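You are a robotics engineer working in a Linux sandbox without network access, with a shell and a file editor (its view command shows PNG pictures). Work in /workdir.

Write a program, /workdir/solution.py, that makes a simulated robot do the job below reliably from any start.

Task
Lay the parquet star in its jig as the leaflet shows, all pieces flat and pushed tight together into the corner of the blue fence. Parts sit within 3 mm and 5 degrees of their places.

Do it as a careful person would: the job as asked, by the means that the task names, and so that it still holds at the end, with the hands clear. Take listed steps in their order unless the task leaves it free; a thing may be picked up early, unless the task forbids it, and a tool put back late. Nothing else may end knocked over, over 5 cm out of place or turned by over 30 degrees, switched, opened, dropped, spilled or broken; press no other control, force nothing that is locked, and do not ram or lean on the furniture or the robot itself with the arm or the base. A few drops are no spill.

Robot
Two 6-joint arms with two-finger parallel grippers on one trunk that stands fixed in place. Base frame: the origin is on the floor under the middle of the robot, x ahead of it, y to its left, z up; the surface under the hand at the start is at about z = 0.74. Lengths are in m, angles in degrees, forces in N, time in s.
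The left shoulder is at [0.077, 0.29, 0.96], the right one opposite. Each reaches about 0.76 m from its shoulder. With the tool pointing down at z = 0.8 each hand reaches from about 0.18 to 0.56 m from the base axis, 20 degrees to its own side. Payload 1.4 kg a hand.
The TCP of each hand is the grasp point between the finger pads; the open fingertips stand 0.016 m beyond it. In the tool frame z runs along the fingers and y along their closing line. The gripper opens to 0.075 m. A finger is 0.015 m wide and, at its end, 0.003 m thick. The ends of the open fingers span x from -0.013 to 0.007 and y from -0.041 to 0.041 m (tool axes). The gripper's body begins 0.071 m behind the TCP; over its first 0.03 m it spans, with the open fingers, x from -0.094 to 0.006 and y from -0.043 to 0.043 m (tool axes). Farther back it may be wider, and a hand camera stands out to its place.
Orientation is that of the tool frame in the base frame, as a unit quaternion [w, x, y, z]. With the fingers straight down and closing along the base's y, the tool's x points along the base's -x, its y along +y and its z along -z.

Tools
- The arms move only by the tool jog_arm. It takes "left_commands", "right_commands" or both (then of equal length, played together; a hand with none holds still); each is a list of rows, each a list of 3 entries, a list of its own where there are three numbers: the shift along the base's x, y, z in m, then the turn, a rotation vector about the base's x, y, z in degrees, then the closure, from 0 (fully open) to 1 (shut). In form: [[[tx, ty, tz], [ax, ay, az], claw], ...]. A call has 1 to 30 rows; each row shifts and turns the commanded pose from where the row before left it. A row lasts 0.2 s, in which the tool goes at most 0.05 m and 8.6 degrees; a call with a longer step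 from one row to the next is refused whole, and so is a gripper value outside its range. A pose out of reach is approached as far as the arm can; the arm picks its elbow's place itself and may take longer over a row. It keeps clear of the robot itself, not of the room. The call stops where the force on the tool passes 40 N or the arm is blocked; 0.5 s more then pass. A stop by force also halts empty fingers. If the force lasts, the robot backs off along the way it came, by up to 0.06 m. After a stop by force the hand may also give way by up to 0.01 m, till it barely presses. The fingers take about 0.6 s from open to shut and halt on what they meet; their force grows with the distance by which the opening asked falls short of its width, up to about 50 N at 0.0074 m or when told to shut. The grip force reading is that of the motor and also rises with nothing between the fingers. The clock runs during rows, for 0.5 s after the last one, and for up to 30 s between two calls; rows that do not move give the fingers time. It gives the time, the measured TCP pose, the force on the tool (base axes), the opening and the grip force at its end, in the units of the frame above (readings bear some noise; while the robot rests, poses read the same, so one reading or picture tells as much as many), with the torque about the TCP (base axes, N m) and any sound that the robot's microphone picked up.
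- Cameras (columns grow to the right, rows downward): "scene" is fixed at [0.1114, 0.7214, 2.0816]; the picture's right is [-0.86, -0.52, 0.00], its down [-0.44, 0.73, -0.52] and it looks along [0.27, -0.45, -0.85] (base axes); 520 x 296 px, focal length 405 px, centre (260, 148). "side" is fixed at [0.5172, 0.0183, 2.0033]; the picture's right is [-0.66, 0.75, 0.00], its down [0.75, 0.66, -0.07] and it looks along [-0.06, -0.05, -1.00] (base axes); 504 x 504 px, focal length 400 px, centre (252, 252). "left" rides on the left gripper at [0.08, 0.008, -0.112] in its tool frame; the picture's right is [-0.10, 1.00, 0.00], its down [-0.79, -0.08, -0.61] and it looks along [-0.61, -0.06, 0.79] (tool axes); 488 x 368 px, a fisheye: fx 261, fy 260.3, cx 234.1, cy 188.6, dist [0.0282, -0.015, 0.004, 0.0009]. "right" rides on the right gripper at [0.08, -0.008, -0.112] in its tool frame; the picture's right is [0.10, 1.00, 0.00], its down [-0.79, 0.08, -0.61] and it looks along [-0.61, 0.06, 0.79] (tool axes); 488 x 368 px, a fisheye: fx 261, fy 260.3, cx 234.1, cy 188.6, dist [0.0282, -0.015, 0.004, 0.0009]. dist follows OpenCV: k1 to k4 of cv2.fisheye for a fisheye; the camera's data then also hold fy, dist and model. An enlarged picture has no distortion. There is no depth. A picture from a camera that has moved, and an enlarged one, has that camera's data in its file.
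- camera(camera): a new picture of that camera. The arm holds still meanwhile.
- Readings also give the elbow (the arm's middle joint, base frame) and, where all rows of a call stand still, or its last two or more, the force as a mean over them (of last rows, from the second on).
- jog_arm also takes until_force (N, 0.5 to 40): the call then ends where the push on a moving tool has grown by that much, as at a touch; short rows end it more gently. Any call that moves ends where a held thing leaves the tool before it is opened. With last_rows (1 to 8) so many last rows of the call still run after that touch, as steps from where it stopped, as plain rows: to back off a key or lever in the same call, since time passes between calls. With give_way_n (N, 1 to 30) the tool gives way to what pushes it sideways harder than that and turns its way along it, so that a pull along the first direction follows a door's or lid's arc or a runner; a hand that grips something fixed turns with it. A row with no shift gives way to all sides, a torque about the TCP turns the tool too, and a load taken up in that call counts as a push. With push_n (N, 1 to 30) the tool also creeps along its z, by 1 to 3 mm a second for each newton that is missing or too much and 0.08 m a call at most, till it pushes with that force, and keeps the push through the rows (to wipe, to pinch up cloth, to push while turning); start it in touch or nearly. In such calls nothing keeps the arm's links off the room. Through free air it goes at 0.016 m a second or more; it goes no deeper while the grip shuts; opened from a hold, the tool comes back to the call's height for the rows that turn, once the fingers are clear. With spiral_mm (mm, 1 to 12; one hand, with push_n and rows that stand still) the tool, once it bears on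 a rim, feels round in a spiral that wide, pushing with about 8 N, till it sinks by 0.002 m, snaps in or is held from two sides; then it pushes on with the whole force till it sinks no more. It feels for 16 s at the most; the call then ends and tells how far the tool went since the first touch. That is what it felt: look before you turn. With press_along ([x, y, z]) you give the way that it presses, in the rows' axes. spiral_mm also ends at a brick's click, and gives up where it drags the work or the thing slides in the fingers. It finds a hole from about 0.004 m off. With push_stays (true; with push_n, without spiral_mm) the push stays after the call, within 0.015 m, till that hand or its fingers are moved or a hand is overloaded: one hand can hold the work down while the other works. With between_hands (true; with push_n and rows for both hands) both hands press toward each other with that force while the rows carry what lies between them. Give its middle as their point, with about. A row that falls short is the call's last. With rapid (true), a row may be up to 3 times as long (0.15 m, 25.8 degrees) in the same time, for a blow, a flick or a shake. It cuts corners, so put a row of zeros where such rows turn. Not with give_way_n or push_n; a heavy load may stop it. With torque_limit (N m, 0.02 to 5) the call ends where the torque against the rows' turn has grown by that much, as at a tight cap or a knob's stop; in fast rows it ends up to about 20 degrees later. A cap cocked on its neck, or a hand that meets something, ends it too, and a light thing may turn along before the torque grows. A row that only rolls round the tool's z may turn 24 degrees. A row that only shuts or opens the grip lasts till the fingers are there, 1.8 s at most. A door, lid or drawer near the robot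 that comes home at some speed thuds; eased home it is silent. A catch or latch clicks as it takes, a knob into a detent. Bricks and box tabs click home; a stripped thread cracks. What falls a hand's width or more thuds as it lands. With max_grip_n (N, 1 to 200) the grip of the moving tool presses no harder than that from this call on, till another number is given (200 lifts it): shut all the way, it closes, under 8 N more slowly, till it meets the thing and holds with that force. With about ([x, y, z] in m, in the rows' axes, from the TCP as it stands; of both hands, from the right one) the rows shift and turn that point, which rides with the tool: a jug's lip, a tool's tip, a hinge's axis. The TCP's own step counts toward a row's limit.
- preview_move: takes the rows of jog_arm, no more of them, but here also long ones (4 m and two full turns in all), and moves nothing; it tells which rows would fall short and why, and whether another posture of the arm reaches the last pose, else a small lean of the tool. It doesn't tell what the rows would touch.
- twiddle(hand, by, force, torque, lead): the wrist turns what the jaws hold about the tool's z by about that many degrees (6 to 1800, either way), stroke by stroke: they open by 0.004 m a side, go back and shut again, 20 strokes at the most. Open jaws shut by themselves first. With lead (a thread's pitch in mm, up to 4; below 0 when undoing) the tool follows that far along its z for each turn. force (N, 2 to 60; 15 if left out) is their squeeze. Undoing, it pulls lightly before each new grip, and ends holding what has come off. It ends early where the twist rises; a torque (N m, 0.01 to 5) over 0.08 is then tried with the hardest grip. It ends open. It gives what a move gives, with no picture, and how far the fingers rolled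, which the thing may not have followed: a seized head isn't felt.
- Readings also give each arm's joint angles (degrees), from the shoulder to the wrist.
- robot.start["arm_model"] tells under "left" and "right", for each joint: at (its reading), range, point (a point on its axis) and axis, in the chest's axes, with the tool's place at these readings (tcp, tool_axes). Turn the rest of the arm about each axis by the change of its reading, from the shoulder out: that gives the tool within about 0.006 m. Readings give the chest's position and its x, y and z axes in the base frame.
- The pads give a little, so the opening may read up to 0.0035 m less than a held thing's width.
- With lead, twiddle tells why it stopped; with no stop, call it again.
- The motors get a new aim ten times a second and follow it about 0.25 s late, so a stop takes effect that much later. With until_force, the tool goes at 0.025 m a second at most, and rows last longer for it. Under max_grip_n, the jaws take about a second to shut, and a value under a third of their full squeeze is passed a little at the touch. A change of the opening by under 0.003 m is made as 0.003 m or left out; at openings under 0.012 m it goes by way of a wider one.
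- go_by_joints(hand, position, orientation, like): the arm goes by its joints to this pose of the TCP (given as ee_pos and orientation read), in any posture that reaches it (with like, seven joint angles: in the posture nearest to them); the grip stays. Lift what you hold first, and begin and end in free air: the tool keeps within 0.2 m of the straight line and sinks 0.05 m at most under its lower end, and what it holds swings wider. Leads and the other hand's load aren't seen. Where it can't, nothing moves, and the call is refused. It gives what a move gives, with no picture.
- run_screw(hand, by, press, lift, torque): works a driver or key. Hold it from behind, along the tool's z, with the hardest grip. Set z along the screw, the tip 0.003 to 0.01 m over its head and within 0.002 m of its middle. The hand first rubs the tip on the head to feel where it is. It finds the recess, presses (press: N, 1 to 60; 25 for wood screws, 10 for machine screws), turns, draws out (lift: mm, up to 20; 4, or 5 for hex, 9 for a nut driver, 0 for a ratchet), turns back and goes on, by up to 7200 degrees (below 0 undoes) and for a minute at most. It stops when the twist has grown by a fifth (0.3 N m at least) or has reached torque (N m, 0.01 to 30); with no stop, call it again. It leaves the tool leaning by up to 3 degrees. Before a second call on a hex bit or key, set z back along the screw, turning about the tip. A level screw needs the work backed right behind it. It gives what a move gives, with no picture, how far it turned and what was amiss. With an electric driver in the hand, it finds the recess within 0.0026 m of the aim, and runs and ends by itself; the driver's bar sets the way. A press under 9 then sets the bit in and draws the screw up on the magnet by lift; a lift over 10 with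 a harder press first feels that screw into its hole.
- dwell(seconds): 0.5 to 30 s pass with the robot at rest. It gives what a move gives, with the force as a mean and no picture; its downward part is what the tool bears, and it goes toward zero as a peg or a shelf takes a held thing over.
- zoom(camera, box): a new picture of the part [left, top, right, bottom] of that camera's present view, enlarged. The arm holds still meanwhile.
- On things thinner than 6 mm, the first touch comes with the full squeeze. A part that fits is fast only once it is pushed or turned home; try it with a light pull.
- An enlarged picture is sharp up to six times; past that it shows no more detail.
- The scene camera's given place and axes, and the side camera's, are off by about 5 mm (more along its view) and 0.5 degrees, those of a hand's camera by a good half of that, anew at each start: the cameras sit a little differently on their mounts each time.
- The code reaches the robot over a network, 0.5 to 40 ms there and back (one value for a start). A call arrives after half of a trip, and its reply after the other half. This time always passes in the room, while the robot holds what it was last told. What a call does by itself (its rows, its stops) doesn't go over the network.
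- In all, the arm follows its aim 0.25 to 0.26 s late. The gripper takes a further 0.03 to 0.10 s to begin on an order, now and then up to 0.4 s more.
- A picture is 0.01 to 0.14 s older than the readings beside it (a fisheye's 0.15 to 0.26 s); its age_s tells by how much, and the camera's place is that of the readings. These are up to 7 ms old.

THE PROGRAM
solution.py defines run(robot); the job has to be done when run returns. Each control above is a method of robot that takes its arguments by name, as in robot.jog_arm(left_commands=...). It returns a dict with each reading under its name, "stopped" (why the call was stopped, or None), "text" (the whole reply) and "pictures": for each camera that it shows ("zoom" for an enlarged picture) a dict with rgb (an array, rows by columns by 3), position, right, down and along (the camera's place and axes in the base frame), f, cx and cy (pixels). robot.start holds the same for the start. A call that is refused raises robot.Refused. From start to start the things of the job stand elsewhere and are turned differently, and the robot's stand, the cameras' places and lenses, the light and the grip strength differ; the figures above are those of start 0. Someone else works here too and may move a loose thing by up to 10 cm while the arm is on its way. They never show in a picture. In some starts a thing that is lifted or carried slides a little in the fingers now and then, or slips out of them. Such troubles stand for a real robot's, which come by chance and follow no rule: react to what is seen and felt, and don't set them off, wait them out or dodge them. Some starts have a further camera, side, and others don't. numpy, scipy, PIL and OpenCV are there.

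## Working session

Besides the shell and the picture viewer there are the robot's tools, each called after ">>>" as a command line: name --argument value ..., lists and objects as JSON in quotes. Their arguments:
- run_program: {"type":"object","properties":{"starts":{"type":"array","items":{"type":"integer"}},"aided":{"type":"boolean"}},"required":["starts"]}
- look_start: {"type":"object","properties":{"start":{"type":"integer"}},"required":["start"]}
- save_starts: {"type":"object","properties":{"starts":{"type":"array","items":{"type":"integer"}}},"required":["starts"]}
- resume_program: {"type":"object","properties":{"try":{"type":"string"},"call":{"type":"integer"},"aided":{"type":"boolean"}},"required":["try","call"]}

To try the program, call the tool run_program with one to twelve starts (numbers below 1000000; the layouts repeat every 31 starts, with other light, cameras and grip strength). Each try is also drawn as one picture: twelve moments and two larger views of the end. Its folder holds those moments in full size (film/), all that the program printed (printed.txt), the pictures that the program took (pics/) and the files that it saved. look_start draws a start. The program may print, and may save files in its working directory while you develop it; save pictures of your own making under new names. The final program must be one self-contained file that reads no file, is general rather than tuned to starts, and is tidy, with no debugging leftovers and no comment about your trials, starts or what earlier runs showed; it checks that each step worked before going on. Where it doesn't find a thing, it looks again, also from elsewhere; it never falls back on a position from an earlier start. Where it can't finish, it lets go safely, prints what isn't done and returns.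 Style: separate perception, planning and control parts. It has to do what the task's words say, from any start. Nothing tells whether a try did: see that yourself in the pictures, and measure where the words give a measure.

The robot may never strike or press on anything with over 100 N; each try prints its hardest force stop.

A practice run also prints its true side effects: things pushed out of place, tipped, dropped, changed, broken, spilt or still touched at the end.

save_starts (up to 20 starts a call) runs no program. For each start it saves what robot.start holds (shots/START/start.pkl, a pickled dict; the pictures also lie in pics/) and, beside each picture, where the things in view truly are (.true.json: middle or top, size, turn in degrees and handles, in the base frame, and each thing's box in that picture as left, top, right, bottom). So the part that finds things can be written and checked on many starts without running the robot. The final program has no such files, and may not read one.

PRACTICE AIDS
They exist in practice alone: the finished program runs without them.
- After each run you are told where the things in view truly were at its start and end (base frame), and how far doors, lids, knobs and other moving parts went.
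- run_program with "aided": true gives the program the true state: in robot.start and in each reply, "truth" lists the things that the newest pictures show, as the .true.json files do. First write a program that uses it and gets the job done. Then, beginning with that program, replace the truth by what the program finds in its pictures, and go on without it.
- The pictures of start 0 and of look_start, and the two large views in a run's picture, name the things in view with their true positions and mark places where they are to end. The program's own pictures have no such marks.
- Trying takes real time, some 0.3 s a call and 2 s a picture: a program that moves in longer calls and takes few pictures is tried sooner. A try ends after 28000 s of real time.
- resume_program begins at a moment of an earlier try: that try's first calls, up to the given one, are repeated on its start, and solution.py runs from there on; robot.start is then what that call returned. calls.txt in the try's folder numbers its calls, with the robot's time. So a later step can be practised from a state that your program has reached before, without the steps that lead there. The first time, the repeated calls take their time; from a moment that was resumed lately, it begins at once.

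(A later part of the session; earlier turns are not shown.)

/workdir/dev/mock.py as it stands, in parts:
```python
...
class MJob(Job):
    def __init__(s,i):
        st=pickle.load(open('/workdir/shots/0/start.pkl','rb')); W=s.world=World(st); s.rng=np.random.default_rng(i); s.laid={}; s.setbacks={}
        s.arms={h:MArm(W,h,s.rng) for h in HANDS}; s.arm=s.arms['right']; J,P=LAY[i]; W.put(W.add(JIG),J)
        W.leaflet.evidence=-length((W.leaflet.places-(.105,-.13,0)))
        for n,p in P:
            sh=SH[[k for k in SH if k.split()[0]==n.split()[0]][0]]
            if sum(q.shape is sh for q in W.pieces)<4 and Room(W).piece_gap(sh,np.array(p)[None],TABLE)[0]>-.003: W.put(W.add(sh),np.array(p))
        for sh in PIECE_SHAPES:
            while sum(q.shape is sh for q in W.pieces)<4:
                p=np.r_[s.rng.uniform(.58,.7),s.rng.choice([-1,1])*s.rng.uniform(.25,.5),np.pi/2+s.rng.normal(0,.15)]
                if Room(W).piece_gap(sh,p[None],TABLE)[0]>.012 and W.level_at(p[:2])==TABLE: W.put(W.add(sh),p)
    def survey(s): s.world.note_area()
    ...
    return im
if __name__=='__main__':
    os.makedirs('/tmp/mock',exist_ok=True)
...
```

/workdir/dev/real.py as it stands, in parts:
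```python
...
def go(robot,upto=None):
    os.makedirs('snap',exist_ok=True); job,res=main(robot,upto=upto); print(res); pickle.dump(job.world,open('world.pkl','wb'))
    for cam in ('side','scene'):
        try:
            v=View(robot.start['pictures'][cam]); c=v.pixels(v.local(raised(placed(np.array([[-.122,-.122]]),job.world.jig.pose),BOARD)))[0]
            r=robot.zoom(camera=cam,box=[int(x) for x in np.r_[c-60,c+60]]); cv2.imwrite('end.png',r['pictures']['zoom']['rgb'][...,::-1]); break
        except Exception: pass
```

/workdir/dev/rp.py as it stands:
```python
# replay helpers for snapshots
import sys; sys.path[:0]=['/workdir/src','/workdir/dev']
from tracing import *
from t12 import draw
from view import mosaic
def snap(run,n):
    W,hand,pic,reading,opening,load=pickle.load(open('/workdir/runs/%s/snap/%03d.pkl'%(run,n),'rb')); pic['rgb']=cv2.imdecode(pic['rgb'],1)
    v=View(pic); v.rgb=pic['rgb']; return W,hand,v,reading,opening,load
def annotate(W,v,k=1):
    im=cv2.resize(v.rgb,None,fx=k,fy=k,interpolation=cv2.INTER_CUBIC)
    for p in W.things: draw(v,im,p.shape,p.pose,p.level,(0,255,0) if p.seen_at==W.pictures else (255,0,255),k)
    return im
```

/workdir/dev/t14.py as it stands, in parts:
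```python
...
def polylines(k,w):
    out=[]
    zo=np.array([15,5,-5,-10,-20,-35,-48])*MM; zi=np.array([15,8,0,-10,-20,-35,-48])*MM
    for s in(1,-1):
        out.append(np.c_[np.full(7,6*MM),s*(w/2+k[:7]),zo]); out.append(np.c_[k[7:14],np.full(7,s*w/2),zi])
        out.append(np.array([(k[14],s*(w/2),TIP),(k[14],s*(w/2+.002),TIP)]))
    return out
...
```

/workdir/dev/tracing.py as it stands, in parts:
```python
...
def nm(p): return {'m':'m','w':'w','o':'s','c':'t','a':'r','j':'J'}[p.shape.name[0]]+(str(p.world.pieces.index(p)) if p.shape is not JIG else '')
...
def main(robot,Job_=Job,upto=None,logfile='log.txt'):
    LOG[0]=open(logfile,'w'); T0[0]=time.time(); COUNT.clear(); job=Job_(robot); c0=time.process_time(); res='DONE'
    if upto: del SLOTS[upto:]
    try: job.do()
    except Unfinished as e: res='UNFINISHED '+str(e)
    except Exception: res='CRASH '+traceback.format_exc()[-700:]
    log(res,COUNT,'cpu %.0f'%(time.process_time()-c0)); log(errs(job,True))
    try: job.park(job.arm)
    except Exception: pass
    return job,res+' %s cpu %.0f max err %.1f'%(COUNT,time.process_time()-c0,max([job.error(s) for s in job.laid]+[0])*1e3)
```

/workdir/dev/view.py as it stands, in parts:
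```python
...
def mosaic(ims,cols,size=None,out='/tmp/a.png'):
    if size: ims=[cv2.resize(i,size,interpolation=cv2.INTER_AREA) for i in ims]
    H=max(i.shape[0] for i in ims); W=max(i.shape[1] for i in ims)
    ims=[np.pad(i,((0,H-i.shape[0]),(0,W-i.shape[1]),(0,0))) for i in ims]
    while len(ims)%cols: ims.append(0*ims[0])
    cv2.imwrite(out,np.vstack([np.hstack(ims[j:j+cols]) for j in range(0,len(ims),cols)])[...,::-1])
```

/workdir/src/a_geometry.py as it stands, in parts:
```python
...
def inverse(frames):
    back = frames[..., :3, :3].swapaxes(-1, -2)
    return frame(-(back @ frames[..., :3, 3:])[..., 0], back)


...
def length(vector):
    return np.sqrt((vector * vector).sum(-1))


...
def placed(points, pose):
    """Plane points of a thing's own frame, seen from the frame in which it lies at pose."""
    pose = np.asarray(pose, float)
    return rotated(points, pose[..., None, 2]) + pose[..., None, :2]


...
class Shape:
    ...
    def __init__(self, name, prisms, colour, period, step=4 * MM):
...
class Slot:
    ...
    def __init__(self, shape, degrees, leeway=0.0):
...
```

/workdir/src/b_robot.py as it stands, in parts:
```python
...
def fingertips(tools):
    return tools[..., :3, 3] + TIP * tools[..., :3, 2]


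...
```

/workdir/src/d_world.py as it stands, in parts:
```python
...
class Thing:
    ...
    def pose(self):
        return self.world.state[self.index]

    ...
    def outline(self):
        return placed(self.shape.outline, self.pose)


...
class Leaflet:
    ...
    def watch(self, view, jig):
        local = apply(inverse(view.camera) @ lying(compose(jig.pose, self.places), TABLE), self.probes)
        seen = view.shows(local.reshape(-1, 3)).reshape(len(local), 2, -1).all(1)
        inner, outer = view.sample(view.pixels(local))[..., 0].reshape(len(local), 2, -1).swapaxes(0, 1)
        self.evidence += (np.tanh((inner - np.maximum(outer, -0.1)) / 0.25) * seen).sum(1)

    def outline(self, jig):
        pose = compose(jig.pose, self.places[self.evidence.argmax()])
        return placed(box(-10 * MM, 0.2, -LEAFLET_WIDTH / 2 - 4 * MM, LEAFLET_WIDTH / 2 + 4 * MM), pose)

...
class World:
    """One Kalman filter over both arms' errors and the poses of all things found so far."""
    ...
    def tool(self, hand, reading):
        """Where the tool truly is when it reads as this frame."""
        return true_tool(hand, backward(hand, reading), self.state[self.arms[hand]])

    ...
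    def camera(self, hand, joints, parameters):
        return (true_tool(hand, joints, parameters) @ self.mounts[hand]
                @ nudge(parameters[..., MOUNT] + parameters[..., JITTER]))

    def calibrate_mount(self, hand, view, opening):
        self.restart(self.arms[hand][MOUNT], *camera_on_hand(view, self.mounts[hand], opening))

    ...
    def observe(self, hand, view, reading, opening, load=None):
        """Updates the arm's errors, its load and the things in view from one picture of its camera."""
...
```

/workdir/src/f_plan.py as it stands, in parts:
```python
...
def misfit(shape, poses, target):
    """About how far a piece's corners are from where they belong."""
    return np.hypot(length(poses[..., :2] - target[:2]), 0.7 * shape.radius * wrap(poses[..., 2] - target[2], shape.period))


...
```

```bash
cd /workdir; cat > solution.py <<'EOF'
import sys; sys.path[:0]=['/workdir/dev','/workdir/src']
import real, h_job
def run(robot):
    h_job.Job.all_found=lambda self: False
    h_job.Job.do=lambda self: self.survey()
    real.go(robot)
EOF
ls shots | tr '\n' ' '; ls shots/2; head -c 900 shots/2/pics/000_scene.true.json; grep -A60 "===== B" runs/016_start0/log.txt | cut -c1-190 | head -90
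```

```text
0 1 10 11 12 13 14 15 16 17 18 19 2 20 21 22 23 24 25 26 27 28 29 3 30 4 5 6 7 8 9 pics
start.pkl
{"time_s": 0.0, "things": [{"name": "maple diamond", "centre": [0.322, 0.235, 0.749], "size": [0.101, 0.042, 0.019], "yaw": -94.0, "tilt": 0, "foot_top_z": [0.74, 0.759], "box": [208, 210, 232, 228]}, {"name": "walnut diamond", "centre": [0.303, -0.312, 0.749], "size": [0.101, 0.042, 0.019], "yaw": -85.0, "tilt": 0, "foot_top_z": [0.74, 0.759], "box": [321, 138, 336, 154]}, {"name": "maple diamond", "centre": [0.302, -0.038, 0.749], "size": [0.101, 0.042, 0.019], "yaw": 116.0, "tilt": 0, "foot_top_z": [0.74, 0.759], "box": [275, 170, 286, 192]}, {"name": "walnut diamond", "centre": [0.394, -0.263, 0.749], "size": [0.101, 0.042, 0.019], "yaw": -72.0, "tilt": 0, "foot_top_z": [0.74, 0.759], "box": [298, 131, 309, 149]}, {"name": "maple diamond", "centre": [0.317, -0.453, 0.749], "size": [0.101, 0.042, 0.019], "yaw": -97.0, "tilt": 0, "foot_top_z": [0.74, 0.759], "box": [339, 122, 356, 134] 247 ===== B
 251       pic 43 l tip [ 0.84 -4.13 -0.31] seen 5 0.83  FOUND s0(477,246,78) FOUND t2(488,322,2) LOST w8 0.43
 251 CARRY left r16 (560,277,-89) (560,276,746 h91 t12 r0) open 46 -> (-145,-26,-180) final cost 2.2
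 253     lower True [-0.59 -0.18  1.56] F [-1.9  0.3  1.9]
 254     picked True 26.8
 259       pic 44 l tip [1.56 2.59 0.16] seen 4 0.80  held 0.94 [1.21 0.01 2.33] 0.0
 261     lower True [0.5  1.49 1.05] F [-2.3  2.4  2.2]
 264       pic 45 l tip [-0.66 -1.97  0.62] seen 6 0.83 J0.72 
 264    carried True off [-0.22  1.38] 0.2
 272       pic 46 r tip [ 0.33 -0.63  0.43] seen 6 0.79 J0.82 LOST t2 0.38
 273 PUSH right r16 (459,52,-179) (356,31,761 h49 t33 r0) open 16 by [44. 20.] gain 24.9 expect (483,63,-179)
 275     lower True [-0.19  1.14  0.67] F [ 0.3 -1.4  2. ]
 276     stroke lag [-11.25  -7.31  -2.93] F [-8.8 -6.2  7.1]
 280       pic 47 r tip [-1.38  2.5  -0.13] seen 6 0.80 J0.87 
 280    pushed (485,64,-179) miss [1.93 0.66] 0.2 | B(1.5,0.7,0.2)
 280 ===== S1
 284       pic 48 r tip [-0.8   0.35 -0.44] seen 3 0.83  
 284 CARRY right s10 (588,-244,44) (588,-243,747 h44 t24 r0) open 73 -> (-64,-67,0) final cost 1.5
 286     lower True [0.39 0.52 1.03] F [-1.9  0.7  1. ]
 287     picked True 53.7
 292       pic 49 r tip [ 1.09 -0.65  0.7 ] seen 3 0.73 J0.58 held 0.92 [-0.13 -0.12 -0.18] -0.3
 294     lower True [-1.44  1.24  1.25] F [-4.3 -2.8  0.8]
 298       pic 50 r tip [ 0.22 -0.49 -0.03] seen 6 0.84 J0.81 
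 298    carried True off [-1.08  1.1 ] 0.3
 298 PUSH right s10 (540,12,1) (507,-24,759 h1 t16 r0) open 0 by [23. 30.] gain 12.8 expect (550,24,1)
 300     lower True [0.95 1.87 2.72] F [-0.6  0.1  1.8]
 302     stroke lag [ -8.36 -12.16   0.61] F [-6.3 -6.9  4.2]
 305       pic 51 r tip [-0.59  0.33 -0.86] seen 6 0.81 J0.72 
 305    pushed (549,23,-0) miss [-1.17 -0.66] -1.5 | B(1.7,0.8,0.0)
 306 PUSH right r16 (485,64,-179) (476,38,761 h53 t31 r0) open 0 by [-12.  14.] gain 0.5 expect (483,64,-179)
 309     lower True [0.26 0.9  1.14] F [-0.1  0.6  1.6]
 310     stroke lag [ 5.1  -6.27 -0.04] F [-1.4 -5.5  2.5]
 313       pic 52 r tip [ 0.7  -0.39  0.82] seen 7 0.80 J0.86 
 313    pushed (484,64,-179) miss [ 0.86 -0.08] 0.1 | B(0.9,0.7,0.1)
 313 ===== T1
 317       pic 53 r tip [ 0.68  0.97 -0.4 ] seen 3 0.81  FOUND w9(471,-267,100)
 317 CARRY right t14 (495,-380,-25) (499,-375,747 h-25 t24 r0) open 57 -> (-53,-130,90) final cost 1.5
 320     lower True [0.2  2.4  0.91] F [-2.1 -0.3  1.3]
 321     picked True 37.2
 329       pic 54 r tip [ 1.14 -2.17  0.52] seen 3 0.68  held 0.95 [-0.32 -0.16  0.1 ] -0.2
 330     lower True [1.08 1.13 2.35] F [-1.9 -1.4  1.4]
 334       pic 55 r tip [-0.01  1.41 -0.11] seen 7 0.76 J0.69 
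 334    carried True off [1.23 2.34] 0.8
 334 PUSH right t14 (555,-50,92) (529,-63,761 h46 t41 r0) open 0 by [17. 10.] gain 10.2 expect (566,-43,91)
 336     lower True [0.27 2.38 1.99] F [-0.5  0.4  2.1]
 337     stroke lag [-1.78  0.74 -0.35] F [-4.5 -2.9  0.9]
 340       pic 56 r tip [ 0.47 -0.63  0.09] seen 6 0.80 J0.65 LOST s1 0.43
 340    pushed (566,-39,91) miss [-0.36  3.95] 0.2 | B(1.0,0.6,0.1) S1(-1.1,0.5,-0.6) T1(0.7,3.2,-0.2)
 340 PUSH right t14 (566,-39,91) (535,-28,762 h61 t42 r0) open 0 by [ 18. -13.] gain 1.3 expect (566,-42,91)
 342     lower True [-0.23  1.19  0.27] F [-6.6 -2.4  2.3]
 343     stroke lag [-8.34  7.32  1.18] F [-7.4  1.1  2.7]
 347       pic 57 r tip [ 0.16 -0.58  0.14] seen 6 0.82 J0.70 
 347    pushed (566,-40,91) miss [-0.43  2.29] -0.2 | B(1.0,0.5,0.1) S1(-1.3,0.5,-0.1) T1(0.7,2.7,-0.3)
 354       pic 58 l tip [0.38 2.16 0.34] seen 5 0.76 J0.69 
 354 PUSH left s10 (549,24,1) (510,24,761 h-89 t36 r0) open 0 by [24. -2.] gain 1.1 expect (550,23,0)
 357     lower True [0.38 1.29 0.68] F [-0.8  0.3  1.5]
 358     stroke lag [-13.71   1.63  -0.34] F [-9.   3.2  3.1]
 362       pic 59 l tip [ 0.61  0.58 -0.66] seen 5 0.81 J0.66 
 362    pushed (551,24,1) miss [0.2  1.41] 0.1 | A(1.0,-0.6,0.0) B(1.2,0.7,0.2) S1(0.8,1.2,-0.4) T1(0.9,1.2,-0.2)
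 362 PUSH left s10 (551,24,1) (513,16,761 h-5 t36 r0) open 0 by [ 19. -11.] gain 0.5 expect (551,22,2)
 365     lower True [-0.53  0.57 -0.4 ] F [-1.3  2.   1.4]
```

>>> run_program --starts '[33,41,46,48,50,53,54,56,58,60]'

```text
start 33: the program ran to its end; ended at 147 s after 67 calls; force stops 0; side effects: none; picture: runs/017_start33/film.png
truly, at the start (base frame, m): maple diamond middle [0.322, 0.235, 0.749], turned -94.0 degrees; walnut diamond middle [0.303, -0.312, 0.749], turned -85.0 degrees; maple diamond middle [0.302, -0.038, 0.749], turned 116.0 degrees; walnut diamond middle [0.394, -0.263, 0.749], turned -72.0 degrees; maple diamond middle [0.317, -0.453, 0.749], turned -97.0 degrees; walnut diamond middle [0.404, 0.508, 0.749], turned 60.0 degrees; maple diamond middle [0.407, -0.394, 0.749], turned -78.0 degrees; walnut diamond middle [0.38, 0.357, 0.749], turned -71.0 degrees; oak square middle [0.465, 0.187, 0.749], turned -109.0 degrees; cherry triangle middle [0.774, 0.312, 0.749], turned -56.0 degrees; ash border strip middle [0.552, 0.319, 0.749], turned -90.0 degrees; oak square middle [0.486, -0.218, 0.749], turned -96.0 degrees; cherry triangle middle [0.694, -0.406, 0.749], turned -39.0 degrees; ash border strip middle [0.572, -0.299, 0.749], turned -93.0 degrees; oak square middle [0.477, 0.312, 0.749], turned -35.0 degrees; cherry triangle middle [0.284, 0.389, 0.749], turned -174.0 degrees
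truly, at the end (base frame, m): maple diamond middle [0.322, 0.235, 0.749], turned -94.0 degrees; walnut diamond middle [0.303, -0.312, 0.749], turned -85.0 degrees; maple diamond middle [0.302, -0.038, 0.749], turned 116.0 degrees; walnut diamond middle [0.394, -0.263, 0.749], turned -72.0 degrees; maple diamond middle [0.317, -0.453, 0.749], turned -97.0 degrees; walnut diamond middle [0.404, 0.508, 0.749], turned 60.0 degrees; maple diamond middle [0.407, -0.394, 0.749], turned -78.0 degrees; walnut diamond middle [0.38, 0.357, 0.749], turned -71.0 degrees; oak square middle [0.465, 0.187, 0.749], turned -109.0 degrees; cherry triangle middle [0.774, 0.312, 0.749], turned -56.0 degrees; ash border strip middle [0.552, 0.319, 0.749], turned -90.0 degrees; oak square middle [0.486, -0.218, 0.749], turned -96.0 degrees; cherry triangle middle [0.694, -0.406, 0.749], turned -39.0 degrees; ash border strip middle [0.572, -0.299, 0.749], turned -93.0 degrees; oak square middle [0.477, 0.312, 0.749], turned -35.0 degrees; cherry triangle middle [0.284, 0.389, 0.749], turned -174.0 degrees
DONE {'search': 1} cpu 13 max err 0.0

start 41: the program ran to its end; ended at 147 s after 67 calls; force stops 0; side effects: none; picture: runs/017_start41/film.png
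truly, at the start (base frame, m): maple diamond middle [0.336, 0.18, 0.749], turned -83.0 degrees; walnut diamond middle [0.342, -0.224, 0.749], turned 90.0 degrees; maple diamond middle [0.524, 0.219, 0.749], turned -83.0 degrees; walnut diamond middle [0.417, -0.261, 0.749], turned -93.0 degrees; maple diamond middle [0.336, -0.361, 0.749], turned -84.0 degrees; walnut diamond middle [0.348, 0.321, 0.749], turned 149.0 degrees; maple diamond middle [0.464, -0.553, 0.749], turned -170.0 degrees; walnut diamond middle [0.451, 0.377, 0.749], turned -91.0 degrees; oak square middle [0.792, 0.345, 0.749], turned 91.0 degrees; cherry triangle middle [0.427, 0.214, 0.749], turned 166.0 degrees; ash border strip middle [0.605, 0.297, 0.749], turned -90.0 degrees; oak square middle [0.324, -0.032, 0.749], turned -104.0 degrees; cherry triangle middle [0.356, -0.475, 0.749], turned -85.0 degrees; ash border strip middle [0.617, -0.33, 0.749], turned 96.0 degrees; oak square middle [0.535, 0.321, 0.749], turned -71.0 degrees; cherry triangle middle [0.548, 0.488, 0.749], turned 19.0 degrees
truly, at the end (base frame, m): maple diamond middle [0.336, 0.18, 0.749], turned -83.0 degrees; walnut diamond middle [0.342, -0.224, 0.749], turned 90.0 degrees; maple diamond middle [0.524, 0.219, 0.749], turned -83.0 degrees; walnut diamond middle [0.417, -0.261, 0.749], turned -93.0 degrees; maple diamond middle [0.336, -0.361, 0.749], turned -84.0 degrees; walnut diamond middle [0.348, 0.321, 0.749], turned 149.0 degrees; maple diamond middle [0.464, -0.553, 0.749], turned -170.0 degrees; walnut diamond middle [0.451, 0.377, 0.749], turned -91.0 degrees; oak square middle [0.792, 0.345, 0.749], turned 91.0 degrees; cherry triangle middle [0.427, 0.214, 0.749], turned 166.0 degrees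; ash border strip middle [0.605, 0.297, 0.749], turned -90.0 degrees; oak square middle [0.324, -0.032, 0.749], turned -104.0 degrees; cherry triangle middle [0.356, -0.475, 0.749], turned -85.0 degrees; ash border strip middle [0.617, -0.33, 0.749], turned 96.0 degrees; oak square middle [0.535, 0.321, 0.749], turned -71.0 degrees; cherry triangle middle [0.548, 0.488, 0.749], turned 19.0 degrees
DONE {'search': 1} cpu 14 max err 0.0

start 46: the program ran to its end; ended at 157 s after 69 calls; force stops 0; side effects: none; picture: runs/017_start46/film.png
truly, at the start (base frame, m): maple diamond middle [0.402, 0.21, 0.749], turned -7.0 degrees; walnut diamond middle [0.351, -0.226, 0.749], turned -86.0 degrees; maple diamond middle [0.325, 0.07, 0.749], turned 106.0 degrees; walnut diamond middle [0.417, -0.23, 0.749], turned -97.0 degrees; maple diamond middle [0.373, -0.435, 0.749], turned -99.0 degrees; walnut diamond middle [0.34, 0.344, 0.749], turned -130.0 degrees; maple diamond middle [0.448, -0.363, 0.749], turned -84.0 degrees; walnut diamond middle [0.433, 0.353, 0.749], turned -95.0 degrees; oak square middle [0.523, 0.211, 0.749], turned -95.0 degrees; cherry triangle middle [0.674, 0.502, 0.749], turned -13.0 degrees; ash border strip middle [0.588, 0.302, 0.749], turned -92.0 degrees; oak square middle [0.519, -0.208, 0.749], turned 4.0 degrees; cherry triangle middle [0.537, -0.376, 0.749], turned 166.0 degrees; ash border strip middle [0.621, -0.354, 0.749], turned 91.0 degrees; oak square middle [0.517, 0.323, 0.749], turned -91.0 degrees; cherry triangle middle [0.395, 0.463, 0.749], turned -148.0 degrees
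truly, at the end (base frame, m): maple diamond middle [0.402, 0.21, 0.749], turned -7.0 degrees; walnut diamond middle [0.351, -0.226, 0.749], turned -86.0 degrees; maple diamond middle [0.325, 0.07, 0.749], turned 106.0 degrees; walnut diamond middle [0.417, -0.23, 0.749], turned -97.0 degrees; maple diamond middle [0.373, -0.435, 0.749], turned -99.0 degrees; walnut diamond middle [0.34, 0.344, 0.749], turned -130.0 degrees; maple diamond middle [0.448, -0.363, 0.749], turned -84.0 degrees; walnut diamond middle [0.433, 0.353, 0.749], turned -95.0 degrees; oak square middle [0.523, 0.211, 0.749], turned -95.0 degrees; cherry triangle middle [0.674, 0.502, 0.749], turned -13.0 degrees; ash border strip middle [0.588, 0.302, 0.749], turned -92.0 degrees; oak square middle [0.519, -0.208, 0.749], turned 4.0 degrees; cherry triangle middle [0.537, -0.376, 0.749], turned 166.0 degrees; ash border strip middle [0.621, -0.354, 0.749], turned 91.0 degrees; oak square middle [0.517, 0.323, 0.749], turned -91.0 degrees; cherry triangle middle [0.395, 0.463, 0.749], turned -148.0 degrees
DONE {'search': 1} cpu 14 max err 0.0

start 48: the program ran to its end; ended at 148 s after 67 calls; force stops 0; side effects: none; picture: runs/017_start48/film.png
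truly, at the start (base frame, m): maple diamond middle [0.278, 0.115, 0.749], turned -72.0 degrees; walnut diamond middle [0.483, -0.143, 0.749], turned 63.0 degrees; maple diamond middle [0.309, 0.313, 0.749], turned -173.0 degrees; walnut diamond middle [0.381, -0.183, 0.749], turned -92.0 degrees; maple diamond middle [0.298, -0.185, 0.749], turned 114.0 degrees; walnut diamond middle [0.314, 0.534, 0.749], turned 57.0 degrees; maple diamond middle [0.35, -0.289, 0.749], turned 171.0 degrees; walnut diamond middle [0.389, 0.389, 0.749], turned -16.0 degrees; oak square middle [0.429, 0.245, 0.749], turned -91.0 degrees; cherry triangle middle [0.429, 0.463, 0.749], turned -179.0 degrees; ash border strip middle [0.565, 0.355, 0.749], turned -90.0 degrees; oak square middle [0.285, -0.052, 0.749], turned -127.0 degrees; cherry triangle middle [0.603, -0.461, 0.749], turned 29.0 degrees; ash border strip middle [0.565, -0.255, 0.749], turned -90.0 degrees; oak square middle [0.503, 0.346, 0.749], turned -104.0 degrees; cherry triangle middle [0.49, 0.545, 0.749], turned -91.0 degrees
truly, at the end (base frame, m): maple diamond middle [0.278, 0.115, 0.749], turned -72.0 degrees; walnut diamond middle [0.483, -0.143, 0.749], turned 63.0 degrees; maple diamond middle [0.309, 0.313, 0.749], turned -173.0 degrees; walnut diamond middle [0.381, -0.183, 0.749], turned -92.0 degrees; maple diamond middle [0.298, -0.185, 0.749], turned 114.0 degrees; walnut diamond middle [0.314, 0.534, 0.749], turned 57.0 degrees; maple diamond middle [0.35, -0.289, 0.749], turned 171.0 degrees; walnut diamond middle [0.389, 0.389, 0.749], turned -16.0 degrees; oak square middle [0.429, 0.245, 0.749], turned -91.0 degrees; cherry triangle middle [0.429, 0.463, 0.749], turned -179.0 degrees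; ash border strip middle [0.565, 0.355, 0.749], turned -90.0 degrees; oak square middle [0.285, -0.052, 0.749], turned -127.0 degrees; cherry triangle middle [0.603, -0.461, 0.749], turned 29.0 degrees; ash border strip middle [0.565, -0.255, 0.749], turned -90.0 degrees; oak square middle [0.503, 0.346, 0.749], turned -104.0 degrees; cherry triangle middle [0.49, 0.545, 0.749], turned -91.0 degrees
DONE {'search': 1} cpu 14 max err 0.0

start 50: the program ran to its end; ended at 146 s after 67 calls; force stops 0; side effects: none; picture: runs/017_start50/film.png
truly, at the start (base frame, m): maple diamond middle [0.345, 0.314, 0.749], turned 80.0 degrees; walnut diamond middle [0.34, -0.038, 0.749], turned -99.0 degrees; maple diamond middle [0.43, 0.353, 0.749], turned -86.0 degrees; walnut diamond middle [0.333, -0.177, 0.749], turned -108.0 degrees; maple diamond middle [0.327, -0.328, 0.749], turned 85.0 degrees; walnut diamond middle [0.334, 0.469, 0.749], turned 94.0 degrees; maple diamond middle [0.438, -0.294, 0.749], turned -100.0 degrees; walnut diamond middle [0.429, 0.484, 0.749], turned -81.0 degrees; oak square middle [0.533, 0.302, 0.749], turned -24.0 degrees; cherry triangle middle [0.788, 0.443, 0.749], turned -83.0 degrees; ash border strip middle [0.51, 0.638, 0.749], turned 10.0 degrees; oak square middle [0.525, -0.104, 0.749], turned -142.0 degrees; cherry triangle middle [0.527, -0.24, 0.749], turned -177.0 degrees; ash border strip middle [0.611, -0.228, 0.749], turned -93.0 degrees; oak square middle [0.513, 0.394, 0.749], turned 99.0 degrees; cherry triangle middle [0.521, 0.532, 0.749], turned -10.0 degrees
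truly, at the end (base frame, m): maple diamond middle [0.345, 0.314, 0.749], turned 80.0 degrees; walnut diamond middle [0.34, -0.038, 0.749], turned -99.0 degrees; maple diamond middle [0.43, 0.353, 0.749], turned -86.0 degrees; walnut diamond middle [0.333, -0.177, 0.749], turned -108.0 degrees; maple diamond middle [0.327, -0.328, 0.749], turned 85.0 degrees; walnut diamond middle [0.334, 0.469, 0.749], turned 94.0 degrees; maple diamond middle [0.438, -0.294, 0.749], turned -100.0 degrees; walnut diamond middle [0.429, 0.484, 0.749], turned -81.0 degrees; oak square middle [0.533, 0.302, 0.749], turned -24.0 degrees; cherry triangle middle [0.788, 0.443, 0.749], turned -83.0 degrees; ash border strip middle [0.51, 0.638, 0.749], turned 10.0 degrees; oak square middle [0.525, -0.104, 0.749], turned -142.0 degrees; cherry triangle middle [0.527, -0.24, 0.749], turned -177.0 degrees; ash border strip middle [0.611, -0.228, 0.749], turned -93.0 degrees; oak square middle [0.513, 0.394, 0.749], turned 99.0 degrees; cherry triangle middle [0.521, 0.532, 0.749], turned -10.0 degrees
DONE {'search': 1} cpu 15 max err 0.0

start 53: the program ran to its end; ended at 155 s after 69 calls; force stops 0; side effects: none; picture: runs/017_start53/film.png
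truly, at the start (base frame, m): maple diamond middle [0.249, 0.123, 0.749], turned -130.0 degrees; walnut diamond middle [0.25, -0.32, 0.749], turned 60.0 degrees; maple diamond middle [0.371, 0.107, 0.749], turned 176.0 degrees; walnut diamond middle [0.25, -0.195, 0.749], turned -71.0 degrees; maple diamond middle [0.274, -0.466, 0.749], turned 36.0 degrees; walnut diamond middle [0.243, 0.251, 0.749], turned -142.0 degrees; maple diamond middle [0.498, -0.591, 0.749], turned -161.0 degrees; walnut diamond middle [0.359, 0.229, 0.749], turned -101.0 degrees; oak square middle [0.409, 0.392, 0.749], turned -7.0 degrees; cherry triangle middle [0.787, 0.162, 0.749], turned -84.0 degrees; ash border strip middle [0.515, 0.205, 0.749], turned -90.0 degrees; oak square middle [0.411, -0.46, 0.749], turned 121.0 degrees; cherry triangle middle [0.662, -0.472, 0.749], turned -91.0 degrees; ash border strip middle [0.513, -0.408, 0.749], turned -84.0 degrees; oak square middle [0.446, 0.2, 0.749], turned 53.0 degrees; cherry triangle middle [0.316, 0.372, 0.749], turned 176.0 degrees
truly, at the end (base frame, m): maple diamond middle [0.249, 0.123, 0.749], turned -130.0 degrees; walnut diamond middle [0.25, -0.32, 0.749], turned 60.0 degrees; maple diamond middle [0.371, 0.107, 0.749], turned 176.0 degrees; walnut diamond middle [0.25, -0.195, 0.749], turned -71.0 degrees; maple diamond middle [0.274, -0.466, 0.749], turned 36.0 degrees; walnut diamond middle [0.243, 0.251, 0.749], turned -142.0 degrees; maple diamond middle [0.498, -0.591, 0.749], turned -161.0 degrees; walnut diamond middle [0.359, 0.229, 0.749], turned -101.0 degrees; oak square middle [0.409, 0.392, 0.749], turned -7.0 degrees; cherry triangle middle [0.787, 0.162, 0.749], turned -84.0 degrees; ash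 border strip middle [0.515, 0.205, 0.749], turned -90.0 degrees; oak square middle [0.411, -0.46, 0.749], turned 121.0 degrees; cherry triangle middle [0.662, -0.472, 0.749], turned -91.0 degrees; ash border strip middle [0.513, -0.408, 0.749], turned -84.0 degrees; oak square middle [0.446, 0.2, 0.749], turned 53.0 degrees; cherry triangle middle [0.316, 0.372, 0.749], turned 176.0 degrees
DONE {'search': 1} cpu 13 max err 0.0

start 54: the program ran to its end; ended at 154 s after 69 calls; force stops 0; side effects: none; picture: runs/017_start54/film.png
truly, at the start (base frame, m): maple diamond middle [0.26, 0.254, 0.749], turned 65.0 degrees; walnut diamond middle [0.297, -0.157, 0.749], turned 169.0 degrees; maple diamond middle [0.374, 0.285, 0.749], turned -156.0 degrees; walnut diamond middle [0.405, -0.174, 0.749], turned -100.0 degrees; maple diamond middle [0.291, -0.395, 0.749], turned 51.0 degrees; walnut diamond middle [0.314, 0.408, 0.749], turned -88.0 degrees; maple diamond middle [0.388, -0.323, 0.749], turned -89.0 degrees; walnut diamond middle [0.431, 0.418, 0.749], turned -56.0 degrees; oak square middle [0.483, 0.284, 0.749], turned 84.0 degrees; cherry triangle middle [0.711, 0.354, 0.749], turned 171.0 degrees; ash border strip middle [0.563, 0.332, 0.749], turned -95.0 degrees; oak square middle [0.487, -0.161, 0.749], turned -90.0 degrees; cherry triangle middle [0.765, -0.221, 0.749], turned -158.0 degrees; ash border strip middle [0.562, -0.256, 0.749], turned -83.0 degrees; oak square middle [0.591, 0.572, 0.749], turned 105.0 degrees; cherry triangle middle [0.442, 0.582, 0.749], turned 70.0 degrees
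truly, at the end (base frame, m): maple diamond middle [0.26, 0.254, 0.749], turned 65.0 degrees; walnut diamond middle [0.297, -0.157, 0.749], turned 169.0 degrees; maple diamond middle [0.374, 0.285, 0.749], turned -156.0 degrees; walnut diamond middle [0.405, -0.174, 0.749], turned -100.0 degrees; maple diamond middle [0.291, -0.395, 0.749], turned 51.0 degrees; walnut diamond middle [0.314, 0.408, 0.749], turned -88.0 degrees; maple diamond middle [0.388, -0.323, 0.749], turned -89.0 degrees; walnut diamond middle [0.431, 0.418, 0.749], turned -56.0 degrees; oak square middle [0.483, 0.284, 0.749], turned 84.0 degrees; cherry triangle middle [0.711, 0.354, 0.749], turned 171.0 degrees; ash border strip middle [0.563, 0.332, 0.749], turned -95.0 degrees; oak square middle [0.487, -0.161, 0.749], turned -90.0 degrees; cherry triangle middle [0.765, -0.221, 0.749], turned -158.0 degrees; ash border strip middle [0.562, -0.256, 0.749], turned -83.0 degrees; oak square middle [0.591, 0.572, 0.749], turned 105.0 degrees; cherry triangle middle [0.442, 0.582, 0.749], turned 70.0 degrees
DONE {'search': 1} cpu 14 max err 0.0

start 56: the program ran to its end; ended at 154 s after 68 calls; force stops 0; side effects: none; picture: runs/017_start56/film.png
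truly, at the start (base frame, m): maple diamond middle [0.312, 0.198, 0.749], turned -114.0 degrees; walnut diamond middle [0.28, -0.256, 0.749], turned 142.0 degrees; maple diamond middle [0.424, 0.477, 0.749], turned 111.0 degrees; walnut diamond middle [0.386, -0.28, 0.749], turned -87.0 degrees; maple diamond middle [0.358, -0.406, 0.749], turned -161.0 degrees; walnut diamond middle [0.326, 0.338, 0.749], turned -20.0 degrees; maple diamond middle [0.552, -0.547, 0.749], turned 11.0 degrees; walnut diamond middle [0.772, 0.271, 0.749], turned 66.0 degrees; oak square middle [0.413, 0.157, 0.749], turned 87.0 degrees; cherry triangle middle [0.441, 0.308, 0.749], turned -103.0 degrees; ash border strip middle [0.548, 0.235, 0.749], turned -78.0 degrees; oak square middle [0.706, -0.35, 0.749], turned 170.0 degrees; cherry triangle middle [0.471, -0.459, 0.749], turned -177.0 degrees; ash border strip middle [0.578, -0.369, 0.749], turned -89.0 degrees; oak square middle [0.311, 0.46, 0.749], turned -87.0 degrees; cherry triangle middle [0.651, 0.433, 0.749], turned -137.0 degrees
truly, at the end (base frame, m): maple diamond middle [0.312, 0.198, 0.749], turned -114.0 degrees; walnut diamond middle [0.28, -0.256, 0.749], turned 142.0 degrees; maple diamond middle [0.424, 0.477, 0.749], turned 111.0 degrees; walnut diamond middle [0.386, -0.28, 0.749], turned -87.0 degrees; maple diamond middle [0.358, -0.406, 0.749], turned -161.0 degrees; walnut diamond middle [0.326, 0.338, 0.749], turned -20.0 degrees; maple diamond middle [0.552, -0.547, 0.749], turned 11.0 degrees; walnut diamond middle [0.772, 0.271, 0.749], turned 66.0 degrees; oak square middle [0.413, 0.157, 0.749], turned 87.0 degrees; cherry triangle middle [0.441, 0.308, 0.749], turned -103.0 degrees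; ash border strip middle [0.548, 0.235, 0.749], turned -78.0 degrees; oak square middle [0.706, -0.35, 0.749], turned 170.0 degrees; cherry triangle middle [0.471, -0.459, 0.749], turned -177.0 degrees; ash border strip middle [0.578, -0.369, 0.749], turned -89.0 degrees; oak square middle [0.311, 0.46, 0.749], turned -87.0 degrees; cherry triangle middle [0.651, 0.433, 0.749], turned -137.0 degrees
DONE {'search': 1} cpu 13 max err 0.0

start 58: the program ran to its end; ended at 154 s after 68 calls; force stops 0; side effects: none; picture: runs/017_start58/film.png
truly, at the start (base frame, m): maple diamond middle [0.345, 0.096, 0.749], turned -14.0 degrees; walnut diamond middle [0.336, -0.178, 0.749], turned 104.0 degrees; maple diamond middle [0.458, 0.112, 0.749], turned -83.0 degrees; walnut diamond middle [0.383, -0.344, 0.749], turned -171.0 degrees; maple diamond middle [0.35, -0.445, 0.749], turned 70.0 degrees; walnut diamond middle [0.326, 0.207, 0.749], turned 154.0 degrees; maple diamond middle [0.473, -0.55, 0.749], turned -165.0 degrees; walnut diamond middle [0.794, 0.231, 0.749], turned 144.0 degrees; oak square middle [0.544, 0.081, 0.749], turned -68.0 degrees; cherry triangle middle [0.627, 0.371, 0.749], turned -81.0 degrees; ash border strip middle [0.432, 0.373, 0.749], turned 95.0 degrees; oak square middle [0.692, -0.183, 0.749], turned 174.0 degrees; cherry triangle middle [0.512, -0.451, 0.749], turned -179.0 degrees; ash border strip middle [0.614, -0.395, 0.749], turned -97.0 degrees; oak square middle [0.34, 0.011, 0.749], turned -176.0 degrees; cherry triangle middle [0.52, 0.308, 0.749], turned 53.0 degrees
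truly, at the end (base frame, m): maple diamond middle [0.345, 0.096, 0.749], turned -14.0 degrees; walnut diamond middle [0.336, -0.178, 0.749], turned 104.0 degrees; maple diamond middle [0.458, 0.112, 0.749], turned -83.0 degrees; walnut diamond middle [0.383, -0.344, 0.749], turned -171.0 degrees; maple diamond middle [0.35, -0.445, 0.749], turned 70.0 degrees; walnut diamond middle [0.326, 0.207, 0.749], turned 154.0 degrees; maple diamond middle [0.473, -0.55, 0.749], turned -165.0 degrees; walnut diamond middle [0.794, 0.231, 0.749], turned 144.0 degrees; oak square middle [0.544, 0.081, 0.749], turned -68.0 degrees; cherry triangle middle [0.627, 0.371, 0.749], turned -81.0 degrees; ash border strip middle [0.432, 0.373, 0.749], turned 95.0 degrees; oak square middle [0.692, -0.183, 0.749], turned 174.0 degrees; cherry triangle middle [0.512, -0.451, 0.749], turned -179.0 degrees; ash border strip middle [0.614, -0.395, 0.749], turned -97.0 degrees; oak square middle [0.34, 0.011, 0.749], turned -176.0 degrees; cherry triangle middle [0.52, 0.308, 0.749], turned 53.0 degrees
DONE {'search': 1} cpu 15 max err 0.0

start 60: the program ran to its end; ended at 154 s after 68 calls; force stops 0; side effects: none; picture: runs/017_start60/film.png
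truly, at the start (base frame, m): maple diamond middle [0.301, -0.042, 0.749], turned 117.0 degrees; walnut diamond middle [0.286, -0.214, 0.749], turned -91.0 degrees; maple diamond middle [0.426, 0.234, 0.749], turned 1.0 degrees; walnut diamond middle [0.363, -0.179, 0.749], turned -97.0 degrees; maple diamond middle [0.322, -0.403, 0.749], turned 86.0 degrees; walnut diamond middle [0.311, 0.274, 0.749], turned 134.0 degrees; maple diamond middle [0.41, -0.352, 0.749], turned -79.0 degrees; walnut diamond middle [0.393, 0.436, 0.749], turned -119.0 degrees; oak square middle [0.77, 0.357, 0.749], turned 35.0 degrees; cherry triangle middle [0.512, 0.462, 0.749], turned -86.0 degrees; ash border strip middle [0.57, 0.377, 0.749], turned -89.0 degrees; oak square middle [0.469, -0.183, 0.749], turned -97.0 degrees; cherry triangle middle [0.481, -0.48, 0.749], turned 160.0 degrees; ash border strip middle [0.554, -0.287, 0.749], turned -86.0 degrees; oak square middle [0.496, 0.367, 0.749], turned -150.0 degrees; cherry triangle middle [0.406, 0.548, 0.749], turned 3.0 degrees
truly, at the end (base frame, m): maple diamond middle [0.301, -0.042, 0.749], turned 117.0 degrees; walnut diamond middle [0.286, -0.214, 0.749], turned -91.0 degrees; maple diamond middle [0.426, 0.234, 0.749], turned 1.0 degrees; walnut diamond middle [0.363, -0.179, 0.749], turned -97.0 degrees; maple diamond middle [0.322, -0.403, 0.749], turned 86.0 degrees; walnut diamond middle [0.311, 0.274, 0.749], turned 134.0 degrees; maple diamond middle [0.41, -0.352, 0.749], turned -79.0 degrees; walnut diamond middle [0.393, 0.436, 0.749], turned -119.0 degrees; oak square middle [0.77, 0.357, 0.749], turned 35.0 degrees; cherry triangle middle [0.512, 0.462, 0.749], turned -86.0 degrees; ash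 border strip middle [0.57, 0.377, 0.749], turned -89.0 degrees; oak square middle [0.469, -0.183, 0.749], turned -97.0 degrees; cherry triangle middle [0.481, -0.48, 0.749], turned 160.0 degrees; ash border strip middle [0.554, -0.287, 0.749], turned -86.0 degrees; oak square middle [0.496, 0.367, 0.749], turned -150.0 degrees; cherry triangle middle [0.406, 0.548, 0.749], turned 3.0 degrees
DONE {'search': 1} cpu 14 max err 0.0
```

```bash
cd /workdir; cat > dev/sv.py <<'EOF'
# offline replay of surveys:  sv.py run [run...]
from rp import *
import json,glob
def truth(start):
    t=json.load(open('/workdir/shots/%d/pics/000_scene.true.json'%(start%31)))['things']
    return [(x['name'][0],np.array(x['centre'][:2])) for x in t]
def replay(run,verbose=False,upto=99,save=False):
    n=len(glob.glob('/workdir/runs/%s/snap/*.pkl'%run)); S=[snap(run,i) for i in range(1,min(n,upto)+1)]
    W=World.__new__(World); W0=S[0][0]
    W.__init__(pickle.load(open('/workdir/shots/0/start.pkl','rb'))); W.mounts=W0.mounts; W.last_joints=dict(W0.last_joints)
    done=set(); full=None; line=[]; c0=time.process_time()
    for i,(_,h,v,r,o,l) in enumerate(S,1):
        if h not in done: W.calibrate_mount(h,v,o); done.add(h)
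        b=fingertips(W.tool(h,r)); had={p:(p.present,p.pose) for p in W.pieces}
        W.observe(h,v,r,o,l); d=(fingertips(v.camera@inverse(v.mount))-b)*1e3
        if W.jig and i in (1,2,3,4,8,9,10,11): W.leaflet.watch(v,W.jig)
        ev=['+'+nm(p) if p not in had else '-'+nm(p)+'%.2f'%p.score if had[p][0] and not p.present else '*'+nm(p) if p.present and not had[p][0] else '~%s:%.0f'%(nm(p),misfit(p.shape,p.pose,had[p][1])*1e3) if p.present and misfit(p.shape,p.pose,had[p][1])>15*MM else '' for p in W.pieces]
        seen=[p for p in W.things if p.seen_at==W.pictures]
        if verbose: print(i,h[0],d.round(0),len(seen),'%.2f'%np.mean([p.score for p in seen] or [0]),' '.join(filter(None,ev)))
        line+=['%d:%s'%(i,e) for e in ev if e[:1] in tuple('-~')]+(['%d:J%.0f'%(i,length(d))] if length(d)>12 and i not in (1,8) else [])
        if save: im=annotate(W,v); cv2.imwrite('/workdir/runs/%s/%d.png'%(run,i),im[...,::-1])
        if full is None and all(sum(p.present for p in W.pieces if p.shape is s)==4 for s in PIECE_SHAPES): full=i
    T=truth(int(run.split('start')[1])); P=[p for p in W.pieces if p.present]
    miss=[(k,(c*1e3).round().tolist()) for k,c in T if not any(p.shape.name[0]==k and length(p.pose[:2]-c)<.04 for p in P)]
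    print(run,'full at',full,'counts',[sum(p.shape is s for p in P) for s in PIECE_SHAPES],'missing',miss,'cpu %.0f'%(time.process_time()-c0),' '.join(line))
    return W,S
def chart(W,S=None):
    im=np.full((420,660,3),235,np.uint8); px=lambda P:np.int32(np.c_[330-P[:,1]*460,450-P[:,0]*460])
    if W.jig: cv2.polylines(im,[px(placed(BOARD_OUTLINE,W.jig.pose)),px(W.leaflet.outline(W.jig))],True,(0,0,200),1)
    for p in W.pieces:
        col={'m':(230,210,150),'w':(90,60,40),'o':(210,160,70),'c':(180,70,40),'a':(130,130,130)}[p.shape.name[0]]
        if p.present: cv2.fillPoly(im,[px(p.outline)],col); cv2.putText(im,'%s/%d'%(nm(p),p.sightings),tuple(px(p.pose[None,:2])[0]),0,.35,(0,0,0))
    return im
if __name__=='__main__':
    args=[a for a in sys.argv[1:] if a[0]!='-']; runs=args or sorted(os.path.basename(r) for r in glob.glob('/workdir/runs/017_*'))
    def f(r): return chart(replay(r,'-v' in sys.argv,save=True)[0])
    import multiprocessing as mp
    with mp.Pool(2) as pool: ims=pool.map(f,runs,1)
    mosaic(ims,3)
EOF
cat dev/view.py | head -20; cd dev; time python sv.py
```

```text
import sys,pickle,cv2,numpy as np
def mosaic(ims,cols,size=None,out='/tmp/a.png'):
    if size: ims=[cv2.resize(i,size,interpolation=cv2.INTER_AREA) for i in ims]
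    H=max(i.shape[0] for i in ims); W=max(i.shape[1] for i in ims)
    ims=[np.pad(i,((0,H-i.shape[0]),(0,W-i.shape[1]),(0,0))) for i in ims]
    while len(ims)%cols: ims.append(0*ims[0])
    cv2.imwrite(out,np.vstack([np.hstack(ims[j:j+cols]) for j in range(0,len(ims),cols)])[...,::-1])
017_start33 full at None counts [4, 4, 4, 2, 4] missing [('c', [774.0, 312.0]), ('c', [694.0, -406.0]), ('a', [572.0, -299.0])] cpu 11 2:~r3:31 2:~r4:24 2:J25 5:~r3:19 6:~r3:27 8:~r5:623 25:J13 30:~r13:619
017_start46 full at 18 counts [4, 4, 4, 4, 4] missing [] cpu 11 2:~r3:22 3:-r30.38 13:~r13:482 14:-r130.36 18:~r13:437
017_start50 full at 13 counts [4, 4, 4, 4, 4] missing [] cpu 12 14:~r14:367 16:~r14:21 21:~r14:383
017_start56 full at None counts [4, 4, 4, 2, 4] missing [('m', [552.0, -547.0]), ('w', [772.0, 271.0]), ('o', [706.0, -350.0]), ('c', [471.0, -459.0]), ('a', [578.0, -369.0]), ('c', [651.0, 433.0])] cpu 11 2:J24 17:-t140.41 25:-t00.39
017_start58 full at 12 counts [4, 4, 4, 4, 3] missing [('a', [614.0, -395.0])] cpu 12 18:-t130.16 18:-r160.31
017_start41 full at 25 counts [4, 4, 4, 4, 4] missing [] cpu 12 25:~r7:23
017_start48 full at 12 counts [4, 4, 4, 4, 4] missing [] cpu 11 23:~t10:17 25:~t10:18
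017_start53 full at 27 counts [4, 4, 4, 4, 4] missing [] cpu 11 7:~m2:17 12:~m7:16 13:~t9:16
017_start54 full at 19 counts [4, 4, 4, 4, 4] missing [('a', [563.0, 332.0])] cpu 12 2:~r1:22 2:-r20.20 2:J21 3:-r10.35 4:~s0:16 17:~r2:916 25:~s4:19
017_start60 full at 25 counts [4, 4, 4, 4, 4] missing [] cpu 12 
real	1m0.284s
user	1m53.387s
sys	0m3.912s
```

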